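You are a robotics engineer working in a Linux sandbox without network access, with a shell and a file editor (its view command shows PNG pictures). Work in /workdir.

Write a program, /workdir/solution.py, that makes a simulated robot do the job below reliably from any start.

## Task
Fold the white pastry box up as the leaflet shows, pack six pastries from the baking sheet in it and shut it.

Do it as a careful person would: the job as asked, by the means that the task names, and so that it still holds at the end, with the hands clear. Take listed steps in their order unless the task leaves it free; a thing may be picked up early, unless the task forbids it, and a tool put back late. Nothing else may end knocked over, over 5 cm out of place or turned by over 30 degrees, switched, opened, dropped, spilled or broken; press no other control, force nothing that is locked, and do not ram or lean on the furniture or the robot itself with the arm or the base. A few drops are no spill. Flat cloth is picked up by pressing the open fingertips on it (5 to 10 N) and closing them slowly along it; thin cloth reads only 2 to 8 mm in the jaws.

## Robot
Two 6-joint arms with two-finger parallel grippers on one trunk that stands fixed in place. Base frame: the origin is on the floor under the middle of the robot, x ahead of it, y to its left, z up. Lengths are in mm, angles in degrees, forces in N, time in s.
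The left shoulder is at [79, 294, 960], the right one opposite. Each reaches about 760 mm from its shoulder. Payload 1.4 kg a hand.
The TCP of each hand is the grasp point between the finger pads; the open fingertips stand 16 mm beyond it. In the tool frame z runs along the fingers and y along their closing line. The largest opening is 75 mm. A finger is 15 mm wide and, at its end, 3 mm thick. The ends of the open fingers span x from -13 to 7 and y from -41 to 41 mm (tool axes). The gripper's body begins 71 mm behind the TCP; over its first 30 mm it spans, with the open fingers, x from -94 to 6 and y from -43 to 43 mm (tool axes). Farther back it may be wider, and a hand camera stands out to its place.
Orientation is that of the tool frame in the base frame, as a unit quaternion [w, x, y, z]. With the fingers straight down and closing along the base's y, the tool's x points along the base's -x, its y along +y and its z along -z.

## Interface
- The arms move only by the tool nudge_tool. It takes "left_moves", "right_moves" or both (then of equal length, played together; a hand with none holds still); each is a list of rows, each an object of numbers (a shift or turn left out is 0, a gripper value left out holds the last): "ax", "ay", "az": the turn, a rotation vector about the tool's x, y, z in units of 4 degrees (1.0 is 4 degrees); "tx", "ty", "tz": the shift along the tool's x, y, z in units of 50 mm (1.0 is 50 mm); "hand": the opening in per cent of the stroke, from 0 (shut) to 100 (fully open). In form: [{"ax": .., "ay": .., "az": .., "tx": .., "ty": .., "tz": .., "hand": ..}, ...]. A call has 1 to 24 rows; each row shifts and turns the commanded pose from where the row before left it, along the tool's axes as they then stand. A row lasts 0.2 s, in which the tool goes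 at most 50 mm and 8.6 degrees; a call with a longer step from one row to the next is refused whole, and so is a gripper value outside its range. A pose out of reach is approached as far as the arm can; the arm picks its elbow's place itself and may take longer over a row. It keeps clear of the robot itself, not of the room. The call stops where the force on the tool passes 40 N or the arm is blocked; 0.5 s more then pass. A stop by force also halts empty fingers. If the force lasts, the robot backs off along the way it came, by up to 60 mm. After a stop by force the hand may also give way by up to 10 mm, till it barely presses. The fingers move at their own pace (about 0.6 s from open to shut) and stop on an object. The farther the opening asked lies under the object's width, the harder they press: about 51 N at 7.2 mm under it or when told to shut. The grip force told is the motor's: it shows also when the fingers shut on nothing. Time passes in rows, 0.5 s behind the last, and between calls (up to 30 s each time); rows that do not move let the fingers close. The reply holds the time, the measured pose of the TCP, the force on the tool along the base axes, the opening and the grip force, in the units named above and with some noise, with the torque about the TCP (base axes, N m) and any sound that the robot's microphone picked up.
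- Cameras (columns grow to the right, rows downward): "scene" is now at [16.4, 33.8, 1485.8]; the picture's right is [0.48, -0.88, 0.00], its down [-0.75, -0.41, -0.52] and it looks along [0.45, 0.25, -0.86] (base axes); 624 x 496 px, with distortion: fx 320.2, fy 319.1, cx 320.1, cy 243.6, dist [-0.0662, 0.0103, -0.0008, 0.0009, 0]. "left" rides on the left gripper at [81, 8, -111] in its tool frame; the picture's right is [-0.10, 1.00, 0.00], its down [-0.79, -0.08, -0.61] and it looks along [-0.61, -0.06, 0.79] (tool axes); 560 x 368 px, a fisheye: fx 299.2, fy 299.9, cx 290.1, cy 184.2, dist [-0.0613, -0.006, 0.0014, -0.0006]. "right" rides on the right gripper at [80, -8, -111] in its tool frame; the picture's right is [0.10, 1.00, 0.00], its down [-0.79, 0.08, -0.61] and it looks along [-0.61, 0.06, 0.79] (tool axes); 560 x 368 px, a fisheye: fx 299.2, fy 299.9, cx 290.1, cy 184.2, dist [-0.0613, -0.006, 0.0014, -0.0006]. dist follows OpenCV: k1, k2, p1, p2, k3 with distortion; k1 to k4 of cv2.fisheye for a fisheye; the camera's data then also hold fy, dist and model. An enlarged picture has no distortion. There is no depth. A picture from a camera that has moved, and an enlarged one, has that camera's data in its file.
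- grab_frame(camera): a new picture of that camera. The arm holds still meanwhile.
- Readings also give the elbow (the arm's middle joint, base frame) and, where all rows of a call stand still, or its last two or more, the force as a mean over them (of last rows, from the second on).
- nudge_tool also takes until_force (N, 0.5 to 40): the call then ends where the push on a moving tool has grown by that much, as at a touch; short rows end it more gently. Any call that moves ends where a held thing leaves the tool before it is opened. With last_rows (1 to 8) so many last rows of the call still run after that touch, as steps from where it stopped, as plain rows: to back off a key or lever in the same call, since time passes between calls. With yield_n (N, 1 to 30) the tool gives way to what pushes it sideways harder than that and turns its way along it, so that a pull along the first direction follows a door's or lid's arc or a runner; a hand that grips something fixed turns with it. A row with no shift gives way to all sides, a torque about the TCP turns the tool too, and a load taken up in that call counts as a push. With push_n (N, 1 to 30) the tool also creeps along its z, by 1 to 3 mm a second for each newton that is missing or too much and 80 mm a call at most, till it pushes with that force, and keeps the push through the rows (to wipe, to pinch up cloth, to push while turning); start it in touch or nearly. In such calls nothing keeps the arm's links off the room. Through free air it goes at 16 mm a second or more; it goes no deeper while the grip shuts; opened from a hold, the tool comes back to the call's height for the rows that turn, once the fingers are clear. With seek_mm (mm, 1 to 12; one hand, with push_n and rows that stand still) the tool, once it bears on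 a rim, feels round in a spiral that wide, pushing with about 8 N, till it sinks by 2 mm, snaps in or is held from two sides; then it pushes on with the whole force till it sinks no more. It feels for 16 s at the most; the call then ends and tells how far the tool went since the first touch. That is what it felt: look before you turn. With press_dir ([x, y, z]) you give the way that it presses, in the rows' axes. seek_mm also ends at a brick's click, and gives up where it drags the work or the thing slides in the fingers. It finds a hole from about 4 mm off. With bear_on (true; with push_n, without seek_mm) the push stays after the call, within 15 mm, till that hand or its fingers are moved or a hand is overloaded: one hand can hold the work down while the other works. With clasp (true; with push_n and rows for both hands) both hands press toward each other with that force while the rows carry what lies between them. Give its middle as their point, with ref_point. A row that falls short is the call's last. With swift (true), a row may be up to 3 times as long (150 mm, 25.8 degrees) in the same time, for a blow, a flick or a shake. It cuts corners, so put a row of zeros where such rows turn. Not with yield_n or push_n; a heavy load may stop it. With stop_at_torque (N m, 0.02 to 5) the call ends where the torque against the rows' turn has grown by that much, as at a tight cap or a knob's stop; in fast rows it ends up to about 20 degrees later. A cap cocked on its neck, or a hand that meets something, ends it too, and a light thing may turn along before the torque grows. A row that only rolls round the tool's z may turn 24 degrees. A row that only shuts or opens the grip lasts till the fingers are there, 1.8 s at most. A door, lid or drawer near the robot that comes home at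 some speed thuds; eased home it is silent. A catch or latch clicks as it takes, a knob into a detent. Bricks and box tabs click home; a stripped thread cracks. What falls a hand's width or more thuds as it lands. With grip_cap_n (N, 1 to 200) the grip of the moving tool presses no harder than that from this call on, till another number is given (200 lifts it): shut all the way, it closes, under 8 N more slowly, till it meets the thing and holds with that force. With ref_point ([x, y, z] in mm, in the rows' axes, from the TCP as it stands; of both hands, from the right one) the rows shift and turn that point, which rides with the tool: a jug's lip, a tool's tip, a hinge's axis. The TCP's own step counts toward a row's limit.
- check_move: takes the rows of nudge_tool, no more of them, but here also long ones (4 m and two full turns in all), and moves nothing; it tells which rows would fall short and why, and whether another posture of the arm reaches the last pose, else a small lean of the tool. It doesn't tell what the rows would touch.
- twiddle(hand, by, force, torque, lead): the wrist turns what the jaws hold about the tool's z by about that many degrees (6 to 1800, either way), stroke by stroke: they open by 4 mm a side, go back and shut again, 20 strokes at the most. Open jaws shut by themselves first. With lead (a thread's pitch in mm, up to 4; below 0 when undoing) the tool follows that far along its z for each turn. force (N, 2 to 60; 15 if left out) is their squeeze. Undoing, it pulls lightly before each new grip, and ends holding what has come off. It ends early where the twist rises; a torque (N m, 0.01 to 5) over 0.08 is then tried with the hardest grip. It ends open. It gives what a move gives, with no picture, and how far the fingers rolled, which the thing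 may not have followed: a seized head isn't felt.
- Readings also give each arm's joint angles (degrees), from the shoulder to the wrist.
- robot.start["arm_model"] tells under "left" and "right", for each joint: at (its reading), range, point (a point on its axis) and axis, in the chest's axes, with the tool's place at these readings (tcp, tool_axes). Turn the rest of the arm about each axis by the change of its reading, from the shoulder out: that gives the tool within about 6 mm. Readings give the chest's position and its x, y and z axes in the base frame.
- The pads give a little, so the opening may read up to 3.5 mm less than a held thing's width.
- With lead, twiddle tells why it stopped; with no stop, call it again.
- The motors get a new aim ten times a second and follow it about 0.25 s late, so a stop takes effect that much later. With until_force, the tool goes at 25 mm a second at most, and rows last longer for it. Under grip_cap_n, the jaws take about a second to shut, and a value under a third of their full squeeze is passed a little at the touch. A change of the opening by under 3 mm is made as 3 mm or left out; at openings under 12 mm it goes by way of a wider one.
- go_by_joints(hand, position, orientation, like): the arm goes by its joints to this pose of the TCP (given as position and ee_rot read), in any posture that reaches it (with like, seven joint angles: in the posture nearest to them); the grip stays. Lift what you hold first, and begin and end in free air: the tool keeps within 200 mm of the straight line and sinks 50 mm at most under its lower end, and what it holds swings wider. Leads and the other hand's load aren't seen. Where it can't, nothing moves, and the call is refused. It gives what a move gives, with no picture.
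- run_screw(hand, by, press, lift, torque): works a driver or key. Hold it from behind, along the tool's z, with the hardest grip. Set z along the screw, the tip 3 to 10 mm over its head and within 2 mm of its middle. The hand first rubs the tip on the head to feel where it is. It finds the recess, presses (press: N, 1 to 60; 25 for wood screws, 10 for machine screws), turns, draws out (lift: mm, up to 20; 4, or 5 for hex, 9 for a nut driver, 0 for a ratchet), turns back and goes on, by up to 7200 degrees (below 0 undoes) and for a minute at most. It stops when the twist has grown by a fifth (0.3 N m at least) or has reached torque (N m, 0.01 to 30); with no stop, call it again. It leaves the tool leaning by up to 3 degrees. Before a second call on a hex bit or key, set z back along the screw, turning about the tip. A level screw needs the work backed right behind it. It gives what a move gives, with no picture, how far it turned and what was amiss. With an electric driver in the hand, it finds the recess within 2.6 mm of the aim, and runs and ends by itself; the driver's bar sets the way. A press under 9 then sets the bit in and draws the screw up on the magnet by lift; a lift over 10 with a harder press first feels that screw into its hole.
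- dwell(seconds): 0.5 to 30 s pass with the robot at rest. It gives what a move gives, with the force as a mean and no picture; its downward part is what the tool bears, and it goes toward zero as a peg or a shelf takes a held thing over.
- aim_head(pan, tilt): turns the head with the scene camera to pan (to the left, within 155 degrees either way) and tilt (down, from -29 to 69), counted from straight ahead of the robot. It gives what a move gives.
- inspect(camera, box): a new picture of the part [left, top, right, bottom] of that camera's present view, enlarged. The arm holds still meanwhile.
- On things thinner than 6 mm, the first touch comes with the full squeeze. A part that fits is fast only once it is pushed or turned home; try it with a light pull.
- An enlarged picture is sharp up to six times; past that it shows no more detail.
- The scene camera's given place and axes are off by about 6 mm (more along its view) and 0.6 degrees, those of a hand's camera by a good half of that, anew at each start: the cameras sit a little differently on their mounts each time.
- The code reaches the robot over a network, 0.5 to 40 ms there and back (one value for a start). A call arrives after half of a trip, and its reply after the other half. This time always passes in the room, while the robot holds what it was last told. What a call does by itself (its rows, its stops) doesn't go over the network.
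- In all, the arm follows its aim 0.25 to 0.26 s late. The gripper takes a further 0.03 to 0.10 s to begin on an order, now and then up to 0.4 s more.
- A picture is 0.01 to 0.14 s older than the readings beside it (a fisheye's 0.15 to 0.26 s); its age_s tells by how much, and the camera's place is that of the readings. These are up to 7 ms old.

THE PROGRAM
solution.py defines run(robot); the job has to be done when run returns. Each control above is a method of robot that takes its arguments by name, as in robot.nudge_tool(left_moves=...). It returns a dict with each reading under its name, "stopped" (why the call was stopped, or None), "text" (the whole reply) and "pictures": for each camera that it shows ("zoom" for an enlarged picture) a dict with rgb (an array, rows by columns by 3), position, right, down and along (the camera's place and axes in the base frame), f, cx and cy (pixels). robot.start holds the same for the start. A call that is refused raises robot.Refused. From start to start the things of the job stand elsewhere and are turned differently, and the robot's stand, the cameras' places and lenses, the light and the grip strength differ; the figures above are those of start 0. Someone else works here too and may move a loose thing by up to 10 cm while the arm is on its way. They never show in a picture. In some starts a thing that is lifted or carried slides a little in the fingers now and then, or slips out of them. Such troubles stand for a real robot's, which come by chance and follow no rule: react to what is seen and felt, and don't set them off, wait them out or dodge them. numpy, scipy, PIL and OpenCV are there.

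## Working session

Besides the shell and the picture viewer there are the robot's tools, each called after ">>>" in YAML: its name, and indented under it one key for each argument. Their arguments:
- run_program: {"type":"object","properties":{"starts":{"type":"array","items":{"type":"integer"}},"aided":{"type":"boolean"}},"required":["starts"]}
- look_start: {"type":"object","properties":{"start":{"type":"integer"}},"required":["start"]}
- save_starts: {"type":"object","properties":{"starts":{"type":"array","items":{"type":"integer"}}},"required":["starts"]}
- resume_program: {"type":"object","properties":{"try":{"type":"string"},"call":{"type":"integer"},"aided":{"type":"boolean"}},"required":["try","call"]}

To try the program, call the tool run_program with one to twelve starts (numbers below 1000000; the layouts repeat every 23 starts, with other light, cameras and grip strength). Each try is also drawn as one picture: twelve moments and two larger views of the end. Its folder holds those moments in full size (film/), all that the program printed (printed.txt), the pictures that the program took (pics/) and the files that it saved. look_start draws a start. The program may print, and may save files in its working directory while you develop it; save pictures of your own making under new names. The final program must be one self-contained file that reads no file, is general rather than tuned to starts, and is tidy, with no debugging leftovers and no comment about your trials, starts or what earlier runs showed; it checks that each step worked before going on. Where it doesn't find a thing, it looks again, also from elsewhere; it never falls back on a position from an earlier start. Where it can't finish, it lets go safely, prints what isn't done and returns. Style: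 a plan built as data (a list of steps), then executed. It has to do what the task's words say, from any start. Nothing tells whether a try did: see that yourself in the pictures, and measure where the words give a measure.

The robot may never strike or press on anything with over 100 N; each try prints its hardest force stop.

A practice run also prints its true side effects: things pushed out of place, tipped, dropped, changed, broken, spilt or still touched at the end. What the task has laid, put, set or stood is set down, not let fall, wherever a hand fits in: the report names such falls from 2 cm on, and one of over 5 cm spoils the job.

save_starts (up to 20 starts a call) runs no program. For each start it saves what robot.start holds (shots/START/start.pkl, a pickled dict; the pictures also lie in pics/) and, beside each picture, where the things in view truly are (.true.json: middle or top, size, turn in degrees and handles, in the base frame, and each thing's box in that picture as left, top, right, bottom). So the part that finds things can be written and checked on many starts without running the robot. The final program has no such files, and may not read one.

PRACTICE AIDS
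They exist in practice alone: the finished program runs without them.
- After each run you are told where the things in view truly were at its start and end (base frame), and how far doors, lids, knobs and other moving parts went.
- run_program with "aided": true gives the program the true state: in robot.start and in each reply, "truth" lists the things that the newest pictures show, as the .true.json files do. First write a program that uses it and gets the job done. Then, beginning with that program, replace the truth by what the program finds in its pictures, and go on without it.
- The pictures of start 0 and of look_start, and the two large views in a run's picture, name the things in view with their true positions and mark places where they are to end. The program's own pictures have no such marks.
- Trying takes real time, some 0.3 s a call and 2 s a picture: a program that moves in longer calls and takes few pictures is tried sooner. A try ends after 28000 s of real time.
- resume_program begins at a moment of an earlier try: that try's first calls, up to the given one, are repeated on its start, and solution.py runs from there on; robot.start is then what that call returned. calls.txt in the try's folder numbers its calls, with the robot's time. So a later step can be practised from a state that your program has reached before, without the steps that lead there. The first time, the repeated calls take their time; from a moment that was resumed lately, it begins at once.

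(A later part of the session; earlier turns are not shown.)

```bash
cd /workdir; cat src/e_eyes.py src/g_plan.py
```

```text
# ---------------------------------------------------------------- pastries

PASTRY_RADIUS, PASTRY_HEIGHT = 22.0, 19.0
SHEET_FLOOR = TABLE + 4


def find_pastries(view, middle, reach, cell):
    """Middles of the round, golden things within reach of a point, with the tint of each."""
    steps = np.arange(-reach, reach + cell, cell)
    level = SHEET_FLOOR + PASTRY_HEIGHT / 2
    grid = np.dstack([*np.meshgrid(middle[0] + steps, middle[1] + steps, indexing="ij"), np.full((len(steps),) * 2, level)])
    pixels = view.pixels(grid)
    tint, red, _ = (sample(image, pixels) for image in colours(view))
    seen = (sample(view.hidden, pixels, 1) == 0).astype(np.float32)
    offsets = np.arange(-int(36 / cell), int(36 / cell) + 1) * cell
    radius = np.hypot(offsets, offsets[:, None])

    def mean(image, shape):
        shape = shape.astype(np.float32) / shape.sum()
        share = cv2.filter2D(seen, -1, shape, borderType=cv2.BORDER_CONSTANT)
        return np.where(share > 0.4, cv2.filter2D(image * seen, -1, shape, borderType=cv2.BORDER_CONSTANT) / (share + 1e-6), np.nan)

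    disc, ring = radius < 17, (radius > 27) & (radius < 35)
    core = mean(tint, disc)
    contrast = np.nan_to_num((mean(tint, ring) - core) * (mean(red, disc) < np.median(red) + 0.2)) * seen
    found = []
    while contrast.max() > 0.25:
        peak = np.unravel_index(np.argmax(contrast), contrast.shape)
        away = np.linalg.norm(grid - grid[peak], axis=-1)
        dough = np.argwhere((away < 29) & (tint < core[peak] + 0.4 * contrast[peak]) & (seen > 0))
        found.append((grid[0, 0] + cell * np.r_[(dough.mean(0)), 0], core[peak]))
        contrast[away < 36] = 0
    return found


# ---------------------------------------------------------------- measuring the arms' errors

@dataclass
class HandShot:
    """A hand camera's picture with what is needed to place it once the arm's errors are known."""
    arm: Arm
    angles: np.ndarray
    read: View

    def view(self, offset, mount):
        tcp, axes = self.arm.chain(self.angles + offset)[:2]
        place, frame = self.arm.camera
        return replace(self.read, place=tcp + axes @ (place + mount[:3]), axes=axes @ turn(mount[3:]) @ frame)


def viewpoints(arm, box, count=8):
    """Widely differing poses from which the hand's camera sees the flat blank, in a short order."""
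    random, found = np.random.default_rng(1), []
    for _ in range(2500):
        seen = box.at(random.uniform(-60, 60), random.uniform(-110, 110), 0)
        axes = downward(arm.bearing(seen) + random.uniform(-75, 75), random.uniform(-20, 30), random.uniform(-50, 50))
        along = axes @ arm.camera[1][:, 2]
        aim = Aim(seen - along * random.uniform(220, 330) + axes @ (TIP - arm.camera[0]), axes, STROKE)
        hull = aim.hull()
        if along[2] < -0.55 and hull[:, 2].min() > TABLE + 55 and hull[:, 0].min() > 200 and arm.room.spare(hull) > 25:
            angles = arm.angles_for(aim, None, 12)
            found += [(aim, angles[0])] if angles else []
        if len(found) == 80:
            break
    if len(found) < count:
        raise Failed(f"the {arm.name} hand cannot look at the blank")
    angles = np.array([q for _, q in found])
    picked = [np.argmin(np.linalg.norm(angles - angles.mean(0), axis=1))]
    while len(picked) < count:
        picked.append(np.argmax(np.linalg.norm(angles[:, None] - angles[picked], axis=-1).min(1)))
    order = [picked.pop(0)]
    while picked:
        order.append(picked.pop(np.argmin(np.abs(angles[picked] - angles[order[-1]]).max(1))))
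    return [found[index][0] for index in order]


def fit_arms(arms, sightings, box):
    """Joint offsets and camera mounts, and the blank's true pose, from views that were fitted with the blank at `box`."""
    spread = np.r_[np.tile([1, 0.8, 0.8, 2, 1.5, 2, 3, 3, 3, 0.3, 0.3, 0.3], 2), 15, 15, 2]
    roots = [np.linalg.cholesky(np.linalg.inv(np.linalg.inv(fit.information) + np.diag([0.6] * 3 + [0.15] * 3) ** 2)).T
             for _, fit in sightings]

    def split(values):
        return {arm: (values[12 * i:12 * i + 6], values[12 * i + 6:12 * i + 12]) for i, arm in enumerate(arms)}, box.moved(values[24:])

    def misfit(values):
        errors, true_box = split(values)
        parts = [values / spread]
        for (shot, fit), root in zip(sightings, roots):
            view = shot.view(*errors[shot.arm])
            shift = box.at(true_box.local(view.place)) - fit.view.place
            parts.append(root @ np.r_[shift, turn_of(box.axes @ true_box.axes.T @ view.axes @ fit.view.axes.T)])
        return np.concatenate(parts)

    result = least_squares(misfit, np.zeros(len(spread)), x_scale=spread, loss="soft_l1", f_scale=2.0, max_nfev=12)
    log('  arms rms', np.sqrt(np.mean(result.fun[len(spread):] ** 2)), 'n', len(sightings), result.x[:6], result.x[12:18], result.x[24:])  #D
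    return split(result.x)


# ---------------------------------------------------------------- looking

HEAD_POSES = [(14, 58), (30, 58), (-5, 58), (14, 45), (14, 68)]
HEAD_ERROR = [10, 10, 8, 0.7, 0.7, 1.2]


class Eyes:
    """The cameras, and what they have shown of the table."""

    def __init__(self, body):
        self.body = body
        self.error = np.zeros(6)        # what the head camera's given pose is off by
        self.room = self.wide = None

    def placed(self, picture):
        view = View.of(picture).moved(self.error)
        view.hidden = paint(view, [part for arm in self.body.arms for part in arm_parts(arm)], 2)
        return view

    def overview(self):
        self.wide = self.placed(self.body.robot.grab_frame(camera="scene")["pictures"]["scene"])
        return self.wide

    def close_up(self, box):
        pixels = self.wide.pixels(np.vstack([box.on(name, FACES[name]) for name in PANELS]))
        size = vec(*self.wide.rgb.shape[1::-1])
        half = size * min(0.5, ((np.ptp(pixels, axis=0) / 2 + 12) / size).max())
        middle = np.clip((pixels.min(0) + pixels.max(0)) / 2, half, size - half)
        corners = [int(value) for value in (*(middle - half), *(middle + half))]
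        return self.placed(self.body.robot.inspect(camera="scene", box=corners)["pictures"]["zoom"])

    def hand_shot(self, arm):
        view = View.of(self.body.robot.grab_frame(camera=arm.name)["pictures"][arm.name])
        axes = view.axes @ arm.camera[1].T
        tcp = view.place - axes @ arm.camera[0]
        view.hidden = paint(view, [part @ axes.T + tcp for part in hand_parts(arm.gap)], 9)
        arm.note(tcp, axes, arm.q)
        return HandShot(arm, arm.true_angles() - arm.offset, view)

    def chart(self, box):
        self.room = Room(self.overview())
        self.room.update(self.wide, box)
        for arm in self.body.arms:
            arm.room = self.room

    def survey(self):
        """Find the flat blank, wherever it lies."""
        for pan, tilt in HEAD_POSES:
            self.body.take(self.body.robot.aim_head(pan=pan, tilt=tilt))
            room = Room(self.overview())
            for pose in room.search(self.wide, Box(430, 200, 0), np.arange(0, 360, 5), 400)[:2]:
                view = self.close_up(pose)
                box = fit_box(room, view, pose, {}, (14, 9, 5, 3)).box
                if fit_view(room, view, box, HEAD_ERROR).good(120):
                    self.chart(box)
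                    return box
        raise Failed("the blank is not to be seen")

    def lies_still(self, box):
        fit = fit_box(self.room, self.close_up(box), box, {}, (14, 9, 5, 3))
        return fit.box.apart(box) < 5 and fit_view(self.room, fit.view, box, HEAD_ERROR).good(120)

    def calibrate(self, box):
        """Look at the flat blank from both hands, and bring the arms and the head's camera into one frame by it."""
        body, sightings = self.body, []
        for arm in body.arms:
            good = []
            for aim in viewpoints(arm, box):
                body.travel({arm: aim}, rest=1)
                shot = self.hand_shot(arm)
                fit = fit_view(self.room, shot.view(arm.offset, arm.mount), box, [10, 10, 10, 3, 3, 3])
                log('  ', arm.name, fit.matched, fit.expected, fit.view.place - shot.read.place)  #D
                good += [(shot, fit)] if fit.good(80) else []
            body.park(arm)
            if len(good) < 4 or not self.lies_still(box):
                raise Failed(f"the {arm.name} hand did not see the blank where it lay")
            sightings += good
        errors, true_box = fit_arms(body.arms, sightings, box)
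        for arm in body.arms:
            arm.offset, arm.mount = errors[arm]
            arm.aim = Aim(*arm.pose(), arm.gap)
        view = self.close_up(box)
        change = true_box.axes @ box.axes.T
        view = replace(view, place=true_box.at(box.local(view.place)), axes=change @ view.axes)
        fit, given = fit_view(self.room, view, true_box, HEAD_ERROR), View.of(view.lens)
        self.error = np.r_[fit.view.place - given.place, turn_of(fit.view.axes @ given.axes.T)]
        log('  head', self.error, fit.matched, fit.expected)  #D
        self.chart(true_box)
        return true_box

    def measure(self, view, box, doubts):
        """Fit the box to the picture; `doubts` gives the range of each fold that may have changed."""
        box = fit_box(self.room, view, box, {}, (12, 8, 5)).box
        for name in filter(doubts.get, NAMES):
            box = box.folded({name: scan_fold(self.room, view, box, name, *doubts[name])})
        loose = {name: 4 if name in doubts else 1.5 for name in NAMES if name in doubts or box.fold(name)}
        return fit_box(self.room, view, box, loose, (5, 3, 2, 2))

    def find(self, box, doubts):
        """The box as it now is, looked for near its last pose first and then all over the table."""
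        anything = {**{name: (angle - 30, angle + 30) for name, angle in box.folds.items() if angle}, **doubts}
        for turns, radius, unsure in ((np.arange(-30, 31, 6), 160, doubts), (np.arange(0, 360, 5), 400, anything)):
            poses = self.room.search(self.overview(), box, turns, radius)
            starts = [box, poses[0]] if poses[0].apart(box) < 40 else poses[:1]
            view = self.close_up(starts[0])
            fit = max((self.measure(view, start, unsure) for start in starts), key=lambda fit: fit.matched)
            self.quality = fit.matched, fit.expected  #D
            if fit.good():
                self.room.update(self.wide, fit.box)
                return fit.box
        raise Failed("the box is not to be seen")

    def glance(self, box, doubts):
        """The box as far as it shows past the hands, or None where it is not as expected."""
        fit = self.measure(self.close_up(box), box, doubts)
        self.quality = fit.matched, fit.expected  #D
        if fit.expected < 50:
            return box
        return fit.box if fit.matched > 0.5 * fit.expected and fit.box.apart(box) < 8 else None

    def pastries(self):
        """The pastries that the last overview shows."""
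        found = find_pastries(self.wide, (450, 50), 520, CELL / 2)
        return [place for place, tint in found if tint < self.room.tint - 0.12 and lookup(self.room.inside, place) > 10]

    def pastry_near(self, arm, place):
        """The pastry in front of the hand, as its camera sees it."""
        found = [seen for seen, _ in find_pastries(self.hand_shot(arm).view(arm.offset, arm.mount), place, 70, 1.0)]
        nearest = min(found, key=lambda seen: np.linalg.norm(seen - place), default=None)
        if nearest is None or np.linalg.norm((nearest - place)[:2]) > 18:
            raise Failed("the pastry is no longer there")
        return vec(*nearest[:2], place[2])


class Foresight:
    """Stands in for the eyes in a rehearsal: everything is as expected."""

    def __init__(self, room):
        self.room = room

    def glance(self, box, doubts):
        return box

    def pastry_near(self, arm, place):
        return place


# ---------------------------------------------------------------- the job

PLACES = [(u, v) for v in (36, -24) for u in (58, 0, -58)]


class Job(Hands):
    """The steps of the job. Each is one attempt, made on the state that the last look gave."""

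    def __init__(self, body, eyes):
        super().__init__(body, eyes)
        self.bends = {}             # how far each crease was last bent
        self.calibrated = False

    def find_blank(self):
        self.body.park(*self.body.arms)
        self.box = self.eyes.calibrate(self.eyes.survey())
        self.calibrated = True

    def prise_either(self):
        """Prise up the side that is the easier to reach, going on with one that has begun to rise."""
        def ease(name):
            radius = np.linalg.norm((self.box.crease(name).origin - self.left.points[0])[:2])
            return min(self.rehearse(Job.lever, (name,), self.box), 7) + 2 * (self.box.fold(name) > 5) - radius / 200

        self.lever(max(SIDES, key=ease))

    def overbend(self, name, rest, most):
        """How far to bend the crease for it to come to rest at that angle."""
        if name in self.bends and self.box.fold(name) > 0.45 * self.bends[name]:
            to = self.bends[name] * rest / self.box.fold(name)
        else:
            to = rest / self.kept
        self.bends = {**self.bends, name: min(to, most)}
        return self.bends[name]

    def fold_side(self, name):
        first = next((side for side in SIDES if side in self.bends and self.box.fold(side) > 55), None)
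        if first:
            self.kept = np.clip(self.box.fold(first) / self.bends[first], 0.45, 0.75)
        self.bend_side(name, self.overbend(name, UPRIGHT if first else 77, 165))

    def fold_ear(self, name):
        self.bend_ear(name, self.overbend(name, 88, 165))

    def fold_flap(self, name, rest, moment):
        self.bend_flap(name, self.overbend(name, rest, 165), moment)

    def packed(self):
        """The pastries that lie well inside the box."""
        return [place for place in self.pastries if (np.abs(self.box.local(place)[:2] - (0, 8)) < (73, 46)).all()]

    def pack_one(self):
        packed = self.packed()
        loose = [place for place in self.pastries if not any(place is other for other in packed)]
        if not loose:
            raise Failed("no further pastry is to be seen")
        source = min(loose, key=lambda place: np.linalg.norm(self.box.local(place)))
        spots = [(u + du, v + dv) for u, v in PLACES for du, dv in sorted(product((0, -5, 5, -10, 10), (0, -5, 5)), key=np.linalg.norm)]
        targets = [self.box.at(u, v, CARD + PASTRY_HEIGHT / 2) for u, v in spots]
        target = max(targets, key=lambda spot: min([np.linalg.norm((spot - place)[:2]) for place in packed] + [51]))
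        self.move_pastry(source, target)

    def shut(self):
        self.raise_lid()
        self.tuck()

    def rehearse(self, action, arguments, box):
        """The least margin that the action would have with the box at that pose; below 0 where it cannot be done."""
        job = copy(self)
        job.body, job.eyes = Rehearsal(self.body), Foresight(self.eyes.room)
        job.left, job.right = job.body.arms
        job.pastries = [box.at(self.box.local(place)) if np.abs(self.box.local(place)).max() < 100 else place for place in self.pastries]
        job.box = box
        job.expect({})
        try:
            action(job, *arguments)
        except OutOfReach:
            return -1.0
        return min(arm.tightest for arm in job.body.arms)

    def pose_for(self, step, slack):
        """The pose nearest to the step's station that is clear of the other things and lets the hands do the step."""
        box = self.box
        station = replace(step.station, folds=box.folds, yaw=box.yaw if step.station.yaw is None else step.station.yaw)
        poses = [station.moved(change) for change in product(range(-45, 46, 15), range(-75, 121, 15), step.turns)]
        leeways = self.eyes.room.leeway(box, [(pose.x, pose.y, pose.yaw) for pose in poses])
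        ranked = sorted([(station.apart(pose) + 6 * max(22 - leeway, 0), pose) for pose, leeway in zip(poses, leeways) if leeway > -15]
                        + [(station.apart(box) - slack, box)], key=lambda item: item[0])
        tried = []
        for _, pose in ranked:
            if pose is box or all(pose.apart(other) > 28 for _, other in tried if other is not box):
                tried.append((self.rehearse(step.action, step.arguments, pose) + 3 * (pose is box), pose))
                if tried[-1][0] >= step.margin or len(tried) >= 25:
                    break
        margin, pose = max(tried, key=lambda item: item[0])
        log('  pose', vec(pose.x, pose.y, pose.yaw), 'here' if pose is box else '', 'margin', margin, 'of', len(tried))  #D
        if margin < 2.1:
            raise OutOfReach("there is no place for the box at which the hands can do this")
        return pose

    def attempt(self, step):
        for slides in range(5 if step.station else 0):
            pose = self.pose_for(step, step.slack + 15 * slides)
            if pose is self.box:
                break
            slide = self.carry_toward if max(map(self.box.fold, SIDES)) >= PRISED else self.drag_toward
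            slide(pose)
            self.look()
        step.action(self, *step.arguments)


@dataclass
class Step:
    text: str
    done: callable              # tells from the job's last look whether the step is done
    action: callable
    arguments: tuple = ()
    station: Box = None         # about where the box has to lie for it
    slack: float = 35           # how far off the box may be left
    turns: tuple = (0, -8, 8, -16, 16)
    margin: float = 7
    tries: int = 5


def stands(name, least):
    return lambda job: job.box.fold(name) >= least


def plan():
    across, along = Box(400, 290, -92), Box(395, 250, -3)
    steps = [Step("find the flat blank", lambda job: job.calibrated, Job.find_blank, tries=4),
             Step("prise a side up", lambda job: max(map(job.box.fold, SIDES)) >= PRISED, Job.prise_either, (), Box(440, 280, None), 60,
                  turns=(0,), tries=10)]
    for name in SIDES:
        steps += [Step(f"prise the {name} up", stands(name, PRISED), Job.lever, (name,), across, 60, tries=10)]
    for name in SIDES:
        steps += [Step(f"fold the {name} up", stands(name, 85), Job.fold_side, (name,), across, 45, tries=6)]
    for name in ("right back ear", "right front ear", "left back ear", "left front ear"):
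        steps += [Step(f"fold the {name} in", stands(name, 81), Job.fold_ear, (name,), along, 60)]
    return steps + [
        Step("fold the front wall up", stands("front wall", 42), Job.tip_up, ("front wall", 91, 10), Box(420, 300, 0), turns=(0, -6, 6)),
        Step("roll the inner wall in till its tabs click", lambda job: sum(map(job.box.fold, ROLLED)) > 250, Job.roll_over, (),
             Box(420, 250, 15), 20),
        Step("raise the back wall and the lid", stands("back wall", 12), Job.tip_up, ("back wall", 48, 1), Box(420, 270, -7), turns=(0, -6, 6)),
        Step("fold the lid's flap in", stands("lid flap", 52), Job.fold_flap, ("lid flap", 59, 0.36), Box(460, 245, 15)),
        Step("fold the lid's right wing in", stands("right lid wing", 87), Job.fold_flap, ("right lid wing", 92, 0.25), Box(380, 350, -90),
             turns=(0, -10, 10, -20, -30)),
        Step("fold the lid's left wing in", stands("left lid wing", 87), Job.fold_flap, ("left lid wing", 92, 0.25), Box(380, 250, -90),
             turns=(0, -10, 10, 20, 30)),
        Step("stand the back wall up", stands("back wall", 38), Job.tip_up, ("back wall", 91, 10), Box(420, 270, -7), turns=(0, -6, 6)),
        Step("pack six pastries", lambda job: len(job.packed()) >= 6, Job.pack_one, (), Box(385, 170, 15), 130, tries=16),
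        Step("shut the lid", lambda job: job.box.fold("back wall") + job.box.fold("lid") > 176, Job.shut, (), Box(425, 240, 27), 15,
             margin=4),
    ]


def carry_out(job, step):
    """Look, and try the step till it is seen to be done."""
    seen = True
    for _ in range(step.tries):
        if seen and step.done(job):
            return True
        try:
            if seen:
                job.attempt(step)
        except Failed as reason:
            print(f"{step.text}: {reason}")
            log('FAILED', step.text, reason)  #D
            job.let_go()
        try:
            if job.calibrated:
                job.look()
            seen = True
        except Failed as reason:
            print(f"{step.text}: {reason}")
            log('BLIND', step.text, reason)  #D
            seen = False
    return seen and step.done(job)


def run(robot):
    body = Body(robot)
    job, steps = Job(body, Eyes(body)), plan()
    for number, step in enumerate(steps):
        if not carry_out(job, step):
            print("Not done: " + "; ".join(later.text for later in steps[number:]))
            return
    print("The box is folded, packed and shut.")
```

```bash
cd /workdir; sed -n 1,330p src/f_hands.py
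```

```text
# ---------------------------------------------------------------- moves of the hands

WALL_HEIGHT, FLAP_LENGTH = 43.1, 35.1
SIDES = ("left side", "right side")
PRISED = 22                 # from this angle on the fingers get round a side
UPRIGHT = 89
PASTRY_GRIP = 4
ROLLED = {"front wall": 89, "wall top": 80, "inner wall": 100}


def finger(side, gap):
    return TIP + Y * side * gap / 2


def above(aim, height=HOVER):
    return aim.idle().shifted(Z * max(height - aim.point[2], 0))


def arc(first, last, step):
    return np.linspace(first, last, 2 + int(abs(last - first) / step))


@dataclass
class Grasp:
    """Where and how the fingers pinch a panel."""
    name: str
    length: float
    side: int
    along: float = 0.0
    slant: float = 0.0
    depth: float = 14.0

    def aim(self, box, fold, push=0.0, moment=0.0):
        crease = box.crease(self.name).slid(self.along)
        inward = crease.axis * np.sin(np.radians(self.slant)) - crease.way(fold) * np.cos(np.radians(self.slant))
        return Aim(crease.point(fold, self.length), frame(inward, self.side * crease.way(fold + 90)), 0,
                   TIP - Z * self.depth, -Z * push, crease.axis * moment)

    def entry(self, box, fold):
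        """The open fingers astride the edge of the panel as it now stands."""
        angle, crease = box.fold(self.name), box.crease(self.name).slid(self.along)
        aside = self.depth * np.tan(np.radians(fold - angle))
        point = crease.point(angle, self.length) + crease.way(fold + 90) * aside / 2
        return replace(self.aim(box, fold), point=point, gap=22 + abs(aside))


class Hands:
    """What the hands do with the box; `box` is its state as last seen or as expected since."""

    def __init__(self, body, eyes):
        self.body, self.eyes = body, eyes
        self.left, self.right = body.arms
        self.box = None
        self.doubts = {}            # the range of each fold that may have changed since the last look
        self.pastries = []
        self.kept = 0.585           # the share of a long bend that a crease keeps

    def look(self):
        self.body.park(*self.body.arms)
        self.box = self.eyes.find(self.box, self.doubts)
        self.doubts, self.pastries = {}, self.eyes.pastries()
        self.body.things = self.box.cloud()

    def check_unmoved(self):
        if self.eyes.glance(self.box, self.doubts) is None:
            raise Failed("the box has been moved")

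    def doubt(self, name, low, high):
        self.doubts = {**self.doubts, name: (low, high)}

    def expect(self, changes):
        self.box = self.box.folded(changes)
        self.body.things = self.box.cloud()

    def approach(self, goals):
        self.body.travel(goals)
        self.check_unmoved()

    def let_go(self):
        """Take all force off, open the hands and draw them back."""
        for arm in self.body.arms:
            if arm.pose()[0][2] < TABLE + 170:
                loose = replace(arm.here(), gap=min(arm.gap + 24, STROKE))
                with suppress(Failed):
                    self.body.insist(arm, loose.shifted(Z), rest=3, grip_cap_n=25)
                    self.body.insist(arm, loose.back(45), pace=15)

    def press(self, arm, aim):
        """Come down gently on the aim's point and take up its force."""
        self.body.go(arm, aim.idle().shifted(Z * 9))
        self.body.go(arm, aim.idle(), aim, pace=6)

    def unpress(self, arm):
        """Take the force off where the hand now is, then lift it."""
        self.body.insist(arm, replace(arm.aim.idle(), point=arm.pose(arm.aim.at)[0] + Z * 2), pace=15)
        self.body.go(arm, arm.over(arm.aim, TABLE + 70))

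    def hold(self, arm, spots, others, force=9, leans=(30, 40, 50)):
        """Press the box on the table with the shut fingers, clear of the other hand's aims."""
        def aims(option):
            lean, swing, roll, spot = option
            point = self.box.at(*spot, CARD)
            away = turn(Z * swing) @ unit((point - arm.points[0]) * vec(1, 1, 0))
            axes = frame(away * np.sin(np.radians(lean)) - Z * np.cos(np.radians(lean)), cross(Z, away)) @ turn(Z * roll)
            corners = TIP + np.array([(x, y, 0) for x in (-5, 6) for y in (-2.5, 2.5)])
            aim = Aim(point, axes, 0, corners[np.argmin(corners @ axes[2])], -Z * force)
            return [above(aim, TABLE + 70), aim]

        option = arm.best(product(leans, (0, 25, -25, 70, -70), (0, 180, 90, -90), spots), aims, others, self.box.cloud())
        over, aim = aims(option)
        self.approach({arm: over})
        self.press(arm, aim)
        log('  hold', option, arm.miss(), 'F', arm.push())  #D

    def pinch(self, entry, held, grip=25):
        """Go in along the fingers and shut them on the card."""
        arm = self.left
        self.body.go(arm, entry.back(30), entry, pace=20)
        self.body.go(arm, replace(entry, gap=0), rest=1, grip_cap_n=grip)
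        self.body.go(arm, replace(held, gap=0), rest=2, pace=8)
        log('  pinch', arm.gap, arm.miss(), arm.push())  #D
        if not self.body.grips(arm, 1.2, 6):
            raise Failed("the fingers missed the card")

    def release(self, aim, gap=40, back=45):
        self.body.go(self.left, aim)
        self.body.go(self.left, *[replace(aim, gap=gap)] * 3, aim.back(back, gap=gap))

    def take(self, names, length, folds, then, depth=14.0, things=None):
        """Pinch one of the panels by its edge, at one of the angles, so that the aims of then(grasp) are in reach."""
        box, width = self.box, 42 if length == WALL_HEIGHT else 25

        def aims(option):
            grasp, fold = option
            entry = grasp.entry(box, fold)
            return [entry.back(30), entry, grasp.aim(box, fold)] + then(grasp)

        options = [(Grasp(name, length, side, along, slant, depth), fold)
                   for fold, slant, along, name, side in product(folds, (0, 20, -20, 35, -35), (0, width, -width), names, (1, -1))
                   if -12 < fold - box.fold(name) < 38]
        grasp, fold = option = self.left.best(options, aims, things=things)
        log('  take', option)  #D
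        over, entry, held = aims(option)[:3]
        self.approach({self.left: self.left.over(over, TABLE + 75)})
        self.doubt(grasp.name, box.fold(grasp.name) - 12, max(box.fold(grasp.name) + 12, 75))
        self.pinch(entry, held)
        self.expect({grasp.name: fold})
        return grasp

    def swing(self, grasp, to, push=3, moment=0.0):
        """Fold the pinched panel to that angle."""
        self.body.go(self.left, *[grasp.aim(self.box, fold, push, moment) for fold in arc(self.box.fold(grasp.name), to, 15)[1:]], pace=20)
        self.expect({grasp.name: to})

    def drag_toward(self, goal, force=10):
        """Press the fingertips on the flat blank and slide it toward that place, which does not turn it."""
        arm, before = self.left, self.box
        goal = replace(before, x=goal.x, y=goal.y)
        friction = 0.4 * force * unit(goal.at(0, 0) - before.at(0, 0))

        def aims(option):
            lean, swing, spot = option
            first = Aim(before.at(*spot, CARD), downward(arm.bearing(before.at(*spot)) + swing, lean), 0, TIP + X * 6, -Z * force)
            last = replace(first, point=goal.at(*spot, CARD), force=first.force + friction)
            return [above(first, TABLE + 60), first, replace(first, force=last.force), last, above(last, TABLE + 60)]

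        spots = [(0, 0), (0, 60), (0, -60), (55, 0), (-55, 0), (0, 170)]
        over, first, *path, _ = aims(arm.best(product((10, 20, 32), (0, 35, -35), spots), aims, things=before.cloud()))
        self.approach({arm: over})
        self.press(arm, first)
        self.box = goal
        self.body.go(arm, *path, pace=18, rest=2)
        log('    dragged', arm.miss(), arm.push())  #D
        self.unpress(arm)

    def carry_toward(self, goal):
        """Slide the box by a side toward that pose, as far as one grasp allows."""
        route, before = self.eyes.room.route(self.box, goal), self.box
        walls = [name for name in SIDES if before.fold(name) >= PRISED]
        folds = (UPRIGHT,) if max(map(before.fold, walls)) > 60 else (35, 45, 55, 65, 75)
        for share, carried in product((1, 0.7, 0.45, 0.25), (UPRIGHT, 70) if len(folds) > 1 else folds):
            poses = route[:int(np.ceil(share * len(route)))]
            with suppress(OutOfReach):
                grasp = self.take(walls, WALL_HEIGHT, folds, lambda grasp: [grasp.aim(pose, carried) for pose in [before] + poses]
                                  + [grasp.aim(poses[-1], carried).back(45)], things=before.cloud(*SIDES))
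                break
        else:
            raise OutOfReach("the left hand cannot slide the box")
        self.swing(grasp, carried, 1)
        self.body.go(self.left, *[grasp.aim(pose, carried) for pose in poses], pace=20)
        self.box = poses[-1]
        self.expect({grasp.name: max(before.fold(grasp.name), 0.52 * carried)})
        self.release(grasp.aim(self.box, carried))

    def lever(self, name, force=17):
        """Prise a side up by its edge while the other fingertip holds the card down behind its crease."""
        arm, angle = self.left, self.box.fold(name)
        flat = angle < 5
        back = 8.5 if flat else min(40, STROKE - 7 - WALL_HEIGHT * np.cos(np.radians(angle)))
        crease = self.box.crease(name)
        anchor = crease.origin - back * crease.out + Z * (CARD / 2)

        def reach(fold):
            edge = crease.point(fold, WALL_HEIGHT) - anchor
            return np.hypot(edge @ crease.out, edge[2]), np.arctan2(edge[2], edge @ crease.out)

        span, rise = reach(angle)
        height = span * np.sin(rise + (np.arcsin(CARD / span) if flat else 0))
        stroke = [(np.degrees(rise - np.arcsin(height / span)), np.sqrt(span ** 2 - height ** 2))
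                  for span, rise in map(reach, np.arange(angle, 91, 5))]
        stroke = [(lean, gap) for lean, gap in stroke if lean <= (34 if flat else 40)]
        (first, opening), (last, _) = stroke[0], stroke[-1]
        wide = min(STROKE, opening + 9)

        def aim(option, lean, gap, spread, push, pull=0.0):
            along, side = option
            axes = turn(crease.axis * lean) @ frame(-Z, side * crease.out)
            return Aim(anchor + Z + along * crease.axis, axes, gap, finger(-side, spread), -push * (Z + pull * crease.out))

        toward = -np.sign(crease.axis @ (crease.origin - arm.points[0]))
        options = [(toward * along, side) for along in (25, 0, -25, 50, -50) for side in (1, -1)
                   if lookup(self.eyes.room.free, crease.slid(toward * along).point(0, WALL_HEIGHT + 10)) > 12
                   and lookup(self.eyes.room.inside, anchor + toward * along * crease.axis) > 25]
        option = arm.best(options, lambda option: [aim(option, lean, wide, wide, force) for lean in (first - 1, last)],
                          things=self.box.cloud(*family(name)))
        self.approach({arm: above(aim(option, first - 1, wide, wide, 0), TABLE + 70)})
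        self.doubt(name, angle - 5, angle + 35)
        self.press(arm, aim(option, first - 1, wide, wide, force))
        self.body.insist(arm, aim(option, first, opening - 9, opening, force, 0.25), rest=2, grip_cap_n=15 if flat else 9)
        log('  lever', option, angle, 'gap', arm.gap, 'exp', opening, arm.miss())  #D
        tight = np.clip(opening - arm.gap, -3, 6) + (6 if flat else 2.5)
        self.body.go(arm, *[aim(option, lean, gap - tight, gap, force, 0.25) for lean, gap in stroke[1::2] + stroke[-1:]], pace=20)
        self.body.wait(2)
        self.body.insist(arm, aim(option, last, STROKE, STROKE, 0.6 * force), pace=15)
        self.body.go(arm, aim(option, last, STROKE, STROKE, 0), pace=15, rest=1)
        self.expect({name: angle + 15})

    def bend_side(self, name, to):
        """Bend a side well past upright and keep it there a while, so that it springs back less far."""
        rest, ears = self.kept * to, family(name)[1:]
        for most in (to, to - 4, to - 8, to - 14):
            with suppress(OutOfReach):
                grasp = self.take([name], WALL_HEIGHT, (UPRIGHT, 75, 65, 55, 45, 35),
                                  lambda grasp: [grasp.aim(self.box, most, 8), grasp.aim(self.box, rest)], things=self.box.cloud(*family(name)))
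                break
        else:
            raise OutOfReach(f"the left hand cannot bend the {name}")
        self.doubt(name, 15, 115)
        for ear in ears:
            self.doubt(ear, -30, 15)
        self.swing(grasp, 115, 4)
        self.swing(grasp, most, 7)
        log('    bent', to, most, self.left.miss(), turn_of(self.left.pose()[1] @ self.left.aim.axes.T))  #D
        self.body.wait(10 + min(2 * (to - most), 20))
        self.swing(grasp, rest + 2, 2)
        self.expect(dict.fromkeys(ears, -10))
        self.release(grasp.aim(self.box, rest + 2))

    def bend_ear(self, name, to):
        """Pinch an ear from above and roll the hand about its crease, while the other hand holds the blank."""
        arm, angle, rest = self.left, self.box.fold(name), self.kept * to + 3
        upright = self.box.folded({PANELS[name].parent: UPRIGHT})
        spot = (143 if "right" in name else -143, 104 if "back" in name else -105, CARD / 2)

        def aim(side, fold, gap=0):
            box = upright.folded({name: fold})
            return Aim(box.on(name, spot), frame(-Z, side * box.crease(name).way(fold + 90)), gap, TIP - vec(7, 0, 11))

        def roll(side, first, last):
            return [aim(side, fold) for fold in arc(first, last, 14)]

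        side = arm.best([1, -1], lambda way: [aim(way, angle).back(35)] + roll(way, angle, to)[::2] + [aim(way, to)])
        entry = replace(aim(side, angle, 26), point=self.box.on(name, spot))
        path = arm.swing_to(entry.back(35), self.body.things) + roll(side, angle, to)
        self.hold(self.right, [(u, v) for v in (-140, -155) for u in (0, -45, 45, -80, 80)], path)
        self.body.travel({arm: entry.back(35)})
        self.doubt(name, angle - 10, 120)
        self.doubt(PANELS[name].parent, 78, 100)
        self.pinch(entry, aim(side, angle))
        self.body.go(arm, *roll(side, angle, to), pace=20)
        log('    bent', to, arm.miss(), turn_of(arm.pose()[1] @ arm.aim.axes.T))  #D
        self.body.wait(10)
        self.body.go(arm, *roll(side, to, rest), pace=20)
        self.release(aim(side, rest), 24, 35)
        self.expect({name: rest - 3})
        self.body.park(arm)
        self.unpress(self.right)

    def tip_up(self, name, to, seconds, push=7):
        """Hold the box by a side and tip it onto its flat front or back wall, so that the table folds that wall."""
        arm, box, crease = self.left, self.box, self.box.crease(name)

        def grasp(option):
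            slant, wall = option
            way = np.sign(box.crease(wall).axis @ crease.out)
            side = 1 if Grasp(wall, WALL_HEIGHT, 1).aim(box, UPRIGHT).axes[:, 0] @ crease.out < 0 else -1
            return Grasp(wall, WALL_HEIGHT, side, way * 20.7, way * slant, 25)

        def tipped(option, angle, force=push):
            return grasp(option).aim(box, UPRIGHT).turned(crease.origin, -crease.axis * angle, force=-Z * force)

        def aims(option):
            entry = replace(grasp(option).entry(box, UPRIGHT), gap=26)
            return [entry.back(40), entry, tipped(option, 0, 0)] + [tipped(option, angle) for angle in np.linspace(0, to, 7)]

        option = arm.best(product((38, 42, 34), SIDES[:1]), aims)
        over, entry, held, *path = aims(option)
        log('  tip', option)  #D
        self.approach({arm: above(over, TABLE + 90)})
        self.body.go(arm, over)
        self.doubt(name, box.fold(name) - 5, 0.8 * to)
        self.doubt(option[1], 78, 100)
        self.pinch(entry, held, grip=200)
        self.body.go(arm, *path, pace=14)
        self.body.wait(seconds)
        down = ((0.82, 5), (0.66, 3), (0.44, 0), (0.22, 0), (0, 0))
        self.body.go(arm, *[tipped(option, share * to, force) for share, force in down], pace=14)
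        self.release(held, 30, 40)
        self.expect({name: 0.56 * to if seconds > 5 else 0.36 * to})

    def roll_over(self):
        """Push the inner wall over with one fingertip, squeeze it against the front wall and press its tabs home."""
        arm, box = self.right, self.box
        crease, now = box.crease("front wall"), [box.fold(name) for name in ROLLED]
        stages = [(75, 3, 2, 15, 1.5), (88, 10, 8, 15, 3.5), (89, 25, 13, 17, 5), (90, 44, 13, 20, 6), (90, 62, 15, 23, 7.5),
                  (90, 80, 18, 23, 10), (90, 92, 26, 20, 12), (90, 94, 42, 16, 11), (90, 92, 62, 8, 6), (90, 90, 90, 0, 2)]
        stages = [(*now, 15, 0)] + [(*np.maximum(stage[:3], now), *stage[3:]) for stage in stages]
```

```bash
cd /workdir; sed -n 331,570p src/f_hands.py; cat src/devlib*; cat dev/mk
```

```text
        def aim(option, front, top, inner, tilt, force):
            lean, u, side = option
            folded = box.folded(dict(zip(ROLLED, (front, top, inner))))
            point, way = folded.on("inner wall", (u, -153, 0)), crease.way(front + top + inner + 90)
            axes = turn(-crease.axis * tilt) @ turn(box.axes[:, 1] * lean) @ frame(-Z, -side * crease.out)
            gap = 62 if top < 85 else (CARD / 2 + (crease.origin - point) @ crease.out) / np.cos(np.radians(tilt)) + 8 * (inner < 30)
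            return Aim(point, axes, gap, finger(side, gap) + X * (6 if axes[2, 0] < 0 else -5), force * (way if top < 70 else -Z))

        def aims(option):
            path = [aim(option, *stage) for stage in stages]
            near = path[0].shifted(-22 * crease.way(sum(now) + 90) * vec(1, 1, 0.3))
            return [near.shifted(Z * 50), near] + path

        option = arm.best(product((-20, -30, -40), (0, -25, -55), (1, -1)), lambda option: aims(option)[::2],
                          things=box.cloud(*ROLLED, "left front ear", "right front ear"))
        log('  roll', option)  #D
        path = aims(option)
        self.hold(self.left, [(u, 35) for u in (0, 30, -30)], path, 18, (12, 20))
        self.body.travel({arm: path[0]})
        self.doubts = {**self.doubts, "front wall": (40, 100), "wall top": (-3, 105), "inner wall": (-3, 115)}
        self.body.go(arm, *path[1:3], pace=15, grip_cap_n=25)
        gain = 1.0
        for aim in path[3:]:
            self.body.insist(arm, replace(aim, force=aim.force * gain), pace=8)
            log('    gain', gain, 'miss', arm.miss() @ box.axes, 'F', arm.push() @ box.axes, 'gap', arm.gap, aim.gap, spy(self, 'fw wt iw'))  #D
            if aim.gap == 62:
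                gain = np.clip(0.5 * gain + 0.5 * (arm.push() @ unit(aim.force)) / np.linalg.norm(aim.force), 0.6, 1.8)
        self.body.insist(arm, replace(arm.aim, gap=0), rest=3, grip_cap_n=200)
        log('    squeezed', arm.gap, spy(self, 'fw wt iw'))  #D
        pressing = replace(arm.here(), force=-Z * 20)
        for grip in (25, 14, 10):
            self.body.insist(arm, pressing, rest=3, grip_cap_n=grip, pace=12)
            log('    pressed', grip, arm.gap, arm.miss(), spy(self, 'fw wt iw'))  #D
            if "click" in self.body.reply["text"]:
                break
        self.body.insist(arm, pressing.idle(), pace=12)
        self.body.go(arm, *[replace(pressing.idle(), gap=30)] * 3, pressing.idle().back(60, gap=30))
        self.expect(ROLLED)
        self.body.park(arm)
        self.unpress(self.left)

    def bend_flap(self, name, to, moment):
        """Pinch a flap of the raised lid, lay the lid on the table and bend the flap well over."""
        arm, box, rest = self.left, self.box, self.kept * to
        flat = box.folded({"back wall": 0, "lid": 0})
        folds = [fold for fold in (25, 36) if fold > box.fold(name) - 5] or [box.fold(name)]
        grasp = self.take([name], FLAP_LENGTH, folds, lambda grasp: [grasp.aim(flat, fold, 8, moment) for fold in (60, min(to, 105), to - 7)],
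                          12, flat.cloud(name, "lid"))
        start, raised = self.box.fold(name), box.fold("back wall")
        self.doubt(name, box.fold(name) - 10, rest + 25)
        self.doubt("back wall", raised - 12, raised + 8)
        self.body.go(arm, *[grasp.aim(flat.folded({"back wall": raised * (1 - share)}), start + (70 - start) * share, 6 * share, moment * share)
                            for share in (0.33, 0.67, 1)], pace=20, grip_cap_n=200)
        self.box = flat.folded({name: 70})
        self.swing(grasp, to, 8, moment)
        log('    bent', to, arm.miss() @ box.axes, arm.push() @ box.axes)  #D
        self.body.wait(10)
        self.swing(grasp, rest + 3, 2)
        self.box = box
        self.expect({name: rest})
        self.release(grasp.aim(self.box, rest))

    def move_pastry(self, source, target):
        """Take the pastry at one place and set it down at the other, with either hand."""
        others = [place for place in self.pastries if np.linalg.norm(place - source) > 1]
        rim = np.array([PASTRY_RADIUS * vec(np.cos(a), np.sin(a), 0) + Z * z for a in np.arange(12) * np.pi / 6 for z in (0, 9)])
        things = np.vstack([self.box.cloud()] + [place + rim for place in others])

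        def aim(arm, point, lean, swing, gap):
            """The fingers close across the way they lean, their lower corners just over the pastry's foot."""
            axes = downward(arm.bearing(point) + swing, lean)
            at = vec(-1, 0, 10)
            corner = (TIP + X * 6 - at) @ axes[2]
            return Aim(point + Z * (3.5 - PASTRY_HEIGHT / 2 - corner), axes, gap, at)

        def picking(arm, point, lean, swing):
            down = aim(arm, point, lean, swing, 68)
            return [down.back(60), down, down.shifted(Z * 47)]

        def placing(arm, lean, swing):
            down = aim(arm, target + Z * 2, lean, swing, 50)
            return [down.shifted(Z * 46), down, down.back(55)]

        def ways(arm, lean):
            swings = (0, 20, -20, 40, -40, 65, -65)
            return (arm.best(swings, lambda swing: picking(arm, source, lean, swing), things=things),
                    arm.best(swings, lambda swing: placing(arm, lean, swing), things=things))

        choices = []
        for lean, arm in product((15, 24, 32, 40), (self.right, self.left)):
            trial = copy(arm)
            with suppress(OutOfReach):
                choices.append((ways(trial, lean), trial.tightest, arm, lean))
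                if trial.tightest > 8:
                    break
        if not choices:
            raise OutOfReach("no hand reaches both the pastry and its place in the box")
        (swing, turned), margin, arm, lean = max(choices, key=lambda choice: choice[1])
        arm.tightest = margin
        log('  pastry', arm.name, lean, swing, turned, margin, source, self.box.local(target))  #D
        self.approach({arm: picking(arm, source, lean, swing)[0]})
        self.body.go(arm, arm.aim, rest=1)
        source = self.eyes.pastry_near(arm, source)
        _, down, up = picking(arm, source, lean, swing)
        drift = self.body.guide(arm, down.back(28), np.zeros(3), np.eye(3), 1, 20)
        drift = self.body.guide(arm, down, drift, np.eye(3))
        log('    at', source, arm.miss() - drift * 0, drift)  #D
        self.body.go(arm, down.shifted(drift, gap=0), rest=3, grip_cap_n=PASTRY_GRIP)
        log('    grip', arm.gap, self.body.reply[arm.name + '_gripper_force'])  #D
        if not self.body.grips(arm, 28, 52):
            raise Failed("the fingers missed the pastry")
        self.body.go(arm, up.shifted(drift, gap=0), pace=15)
        over, down, away = (replace(aim, gap=0) for aim in placing(arm, lean, turned))
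        self.body.travel({arm: over})
        try:
            self.check_unmoved()
        except Failed:
            self.body.travel({arm: replace(up, gap=0)})
            self.body.go(arm, up.shifted(-Z * 44, gap=0), pace=12)
            raise
        drift = self.body.guide(arm, over, np.zeros(3), np.eye(3))
        self.body.go(arm, down.shifted(drift), pace=10)
        gap = min(arm.gap + 11, 56)
        log('    set', arm.gap, arm.miss() + drift, arm.push())  #D
        self.body.go(arm, down.shifted(drift, gap=gap), rest=3)
        self.body.go(arm, away.shifted(drift, gap=gap), pace=15)

    def lid_tool(self, tilt, lean):
        """Tool axes that close across the lid's crease, the fingers pointing back by tilt and to the left by lean."""
        crease = self.box.crease("back wall")
        return turn(crease.axis * tilt) @ turn(crease.out * lean) @ frame(-Z, crease.out)

    def raise_lid(self):
        """Swing the lid over by its flap with one fingertip while the other hand holds the front wall."""
        left, right, box = self.left, self.right, self.box
        crease, flap = box.crease("back wall"), box.fold("lid flap")
        back, plane, now = crease.out, np.array([crease.out, Z]), (box.fold("back wall"), box.fold("lid"))
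        stages = [(28, 3, 28), (44, 7, 28), (60, 10, 28), (76, 11, 28), (88, 14, 32), (90, 28, 38), (90, 43, 44), (90, 57, 46)]
        stages = [(wall, max(lid, now[1]), tilt) for wall, lid, tilt in stages if wall > min(now[0] + 4, 87)]

        def clamp(option):
            aim = Aim(box.at(option[1], -73.3, 28), self.lid_tool(0, option[0]), 26)
            return [aim.back(45), aim]

        def lift(wall, lid, tilt):
            shape = box.folded({"back wall": wall, "lid": lid, "lid flap": flap + 2})
            point, normal = shape.on("lid flap", (70, 278, 0)), shape.crease("lid flap").way(flap + 92)
            lever = cross(crease.axis, point - shape.crease("lid" if wall > 80 else "back wall").origin) @ normal
            return Aim(point, self.lid_tool(-tilt, min(0, 1.2 * (tilt - 38))), 0, TIP - Y * 2, normal * 160 / lever)

        over, held = clamp(right.best(product((-35, -25, -45), (-60, -40, -78)), clamp, things=box.on("left side", FACES["left side"])))
        first = lift(*now, 28)
        near = first.idle().shifted(-18 * unit(first.force))
        left.best([near], lambda near: [near] + [lift(*stage) for stage in stages])
        self.approach({right: above(over, TABLE + 100), left: left.over(near.shifted(back * 10), near.point[2] + 45)})
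        self.doubts = {**self.doubts, "back wall": (now[0] - 5, 98), "lid": (now[1] - 5, 100), "lid flap": (flap - 15, 100)}
        self.body.go(right, over, held, pace=20)
        self.body.go(right, replace(held, gap=0), rest=1, grip_cap_n=40)
        self.body.go(right, replace(held, gap=0, force=-4 * Z), pace=10)
        drift = self.body.guide(left, near, np.zeros(3), plane, pace=20)
        for stage in stages:
            drift = self.body.guide(left, lift(*stage), drift, plane, 1 + 2 * (stage == stages[-1]))
            log('    raised', vec(*stage), left.miss() @ box.axes, spy(self, 'bw l lf'))  #D
            if stage[0] == 88:
                away = held.back(20).shifted(Z * 12)
                self.body.go(right, held, held, held, away, away.shifted(Z * 20 - back * 90))
        self.expect({"back wall": 90, "lid": 57})

    def tuck(self):
        """Take the lid over with one fingertip and push its flap in with the other, while the left hand backs the box."""
        left, right, box = self.left, self.right, self.box
        hinge, back = box.crease("lid"), box.axes[:, 1]
        bending = [(63, 44, 38, 0), (66, 42, 27, 0), (66, 29, 27, 0.4), (66, 19, 27, 1), (66, 9, 27, 2.6),
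                   (67, -7, 27, 7.5), (73, -6, 25, 8), (79, -5, 24, 8)]

        def astride(option, lid, ahead, depth, push=0.0, down=1.2):
            """The front fingertip is that far ahead of the lid's edge and under its face; the rear one lies on the lid."""
            lean, u = option
            point = box.folded({"lid": lid}).on("lid", (u, 263 + ahead, depth))
            axes = self.lid_tool(np.degrees(np.arcsin(depth / STROKE)) + lid - 90, lean)
            weight = down * hinge.way(lid + 90)
            return Aim(point, axes, STROKE, finger(-1, STROKE) + X * 5, weight - push * hinge.way(lid), cross(STROKE * axes[:, 1] / 1000, weight))

        def taking(option, lid, down=0.0):
            return astride(option, lid, 15, 64, 0, down)

        def aims(option):
            return [taking(option, 57).shifted(Z * 25 - back * 25), taking(option, 57), astride(option, 91, 2, -4, 0, 12)] + [
                astride(option, *stage) for stage in bending]

        def backing(tilt, force):
            axes = turn(-hinge.axis * tilt) @ frame(-Z, cross(-Z, back))
            return Aim(box.at(option[1], 78, 33), axes, 50, TIP - X * 4, -force * (back + 0.3 * Z))

        def backs(tilt):
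            return [backing(tilt, 0).shifted(Z * 70 + back * 30), backing(tilt, 0).shifted(back * 20), backing(tilt, 16)]

        option = right.best(product((-25, -30, -35, -40), (-50, -40)), aims)
        stop = left.best([42, 35, 50], backs, aims(option)[1:])
        log('  tuck', option, stop, right.margin(aims(option)))  #D
        lid = self.lid_angle(57)
        self.body.travel({right: aims(option)[0]})
        drift = self.body.guide(right, taking(option, lid - 4), np.zeros(3), np.array([back, Z]))
        self.body.go(right, taking(option, lid + 1).shifted(drift), pace=8)
        self.body.move({right: [taking(option, lid + 1, 1.2).shifted(drift)], left: [left.aim.idle().shifted(Z * 10)]}, pace=6)
        self.body.go(left, left.aim.shifted(Z * 30 + back * 60), pace=20)
        log('    handed', spy(self, 'bw l lf'))  #D
        self.body.travel({left: backs(stop)[0]})
        self.body.go(left, backs(stop)[1], backing(stop, 0.5), pace=15)
        lower = 0.0
        for stage in bending:
            aim, way = astride(option, *stage), hinge.way(stage[0] + 90)
            self.body.persist({right: [aim.shifted(drift - lower * way)], left: [backing(stop, max(0.5, aim.force @ back))]},
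                              pace=1.3 if 0.5 < stage[3] < 3 else 8, grip_cap_n=200)
            miss = right.pose(aim.at)[0] + lower * way - aim.point
            drift = drift - 0.7 * (miss - (miss @ hinge.axis) * hinge.axis if stage[3] < 1 else (miss @ way) * way)
            log('    bend', vec(*stage), 'miss', vec(miss @ hinge.way(stage[0]), miss @ way), 'F', right.push() @ box.axes, spy(self, 'bw l lf'))  #D
            if stage == bending[0]:
                lower = (hinge.origin - right.pose(finger(1, STROKE) + X * 5)[0]) @ hinge.way(self.lid_angle(stage[0]) + 90) - CARD / 2
                lower = np.clip(lower, -4, 7)
                log('    lower', lower)  #D
        drift = drift - lower * way
        self.body.persist({right: [astride(option, 80, 0, 23, 0, 2).shifted(drift)], left: [backing(stop, 0.5)]}, pace=8)
        for stage in ((82, 2, 7, 0, 2), (86, 2, 2, 0, 4), (90, 2, -3, 0, 8)):
            self.body.insist(right, astride(option, *stage).shifted(drift), pace=6)
            log('    home', stage[0], right.push() @ box.axes, spy(self, 'bw l lf'))  #D
        self.body.insist(left, backing(stop, 4), pace=8)
        self.body.wait(10)
        self.body.insist(left, backing(stop, 0), pace=8)
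        self.body.go(left, *backs(stop)[1::-1], pace=15)
        self.expect({"back wall": 88, "lid": 94, "lid flap": 85})
        self.unpress(right)

    def lid_angle(self, expected):
        shape = self.box.folded({"back wall": 90, "lid": expected})
        seen = self.eyes.glance(shape, {"lid": (expected - 12, expected + 12), "lid flap": (45, 85)})
        return expected if seen is None else seen.fold("lid") + seen.fold("back wall") - 90
#!/bin/bash
# mk 'python settings'  -> development build;  mk final -> clean build
cd /workdir
if [ "$1" = final ]; then cat src/[a-z]_*.py | grep -v '  #D$' > solution.py
else (cat src/[a-z]_*.py dev/devlib.py; echo '# ---- launch'; echo "$1") > solution.py; fi
python3 -c "exec(compile(open('solution.py').read(),'solution.py','exec'))" && echo builtcat: 'src/devlib*': No such file or directory
```

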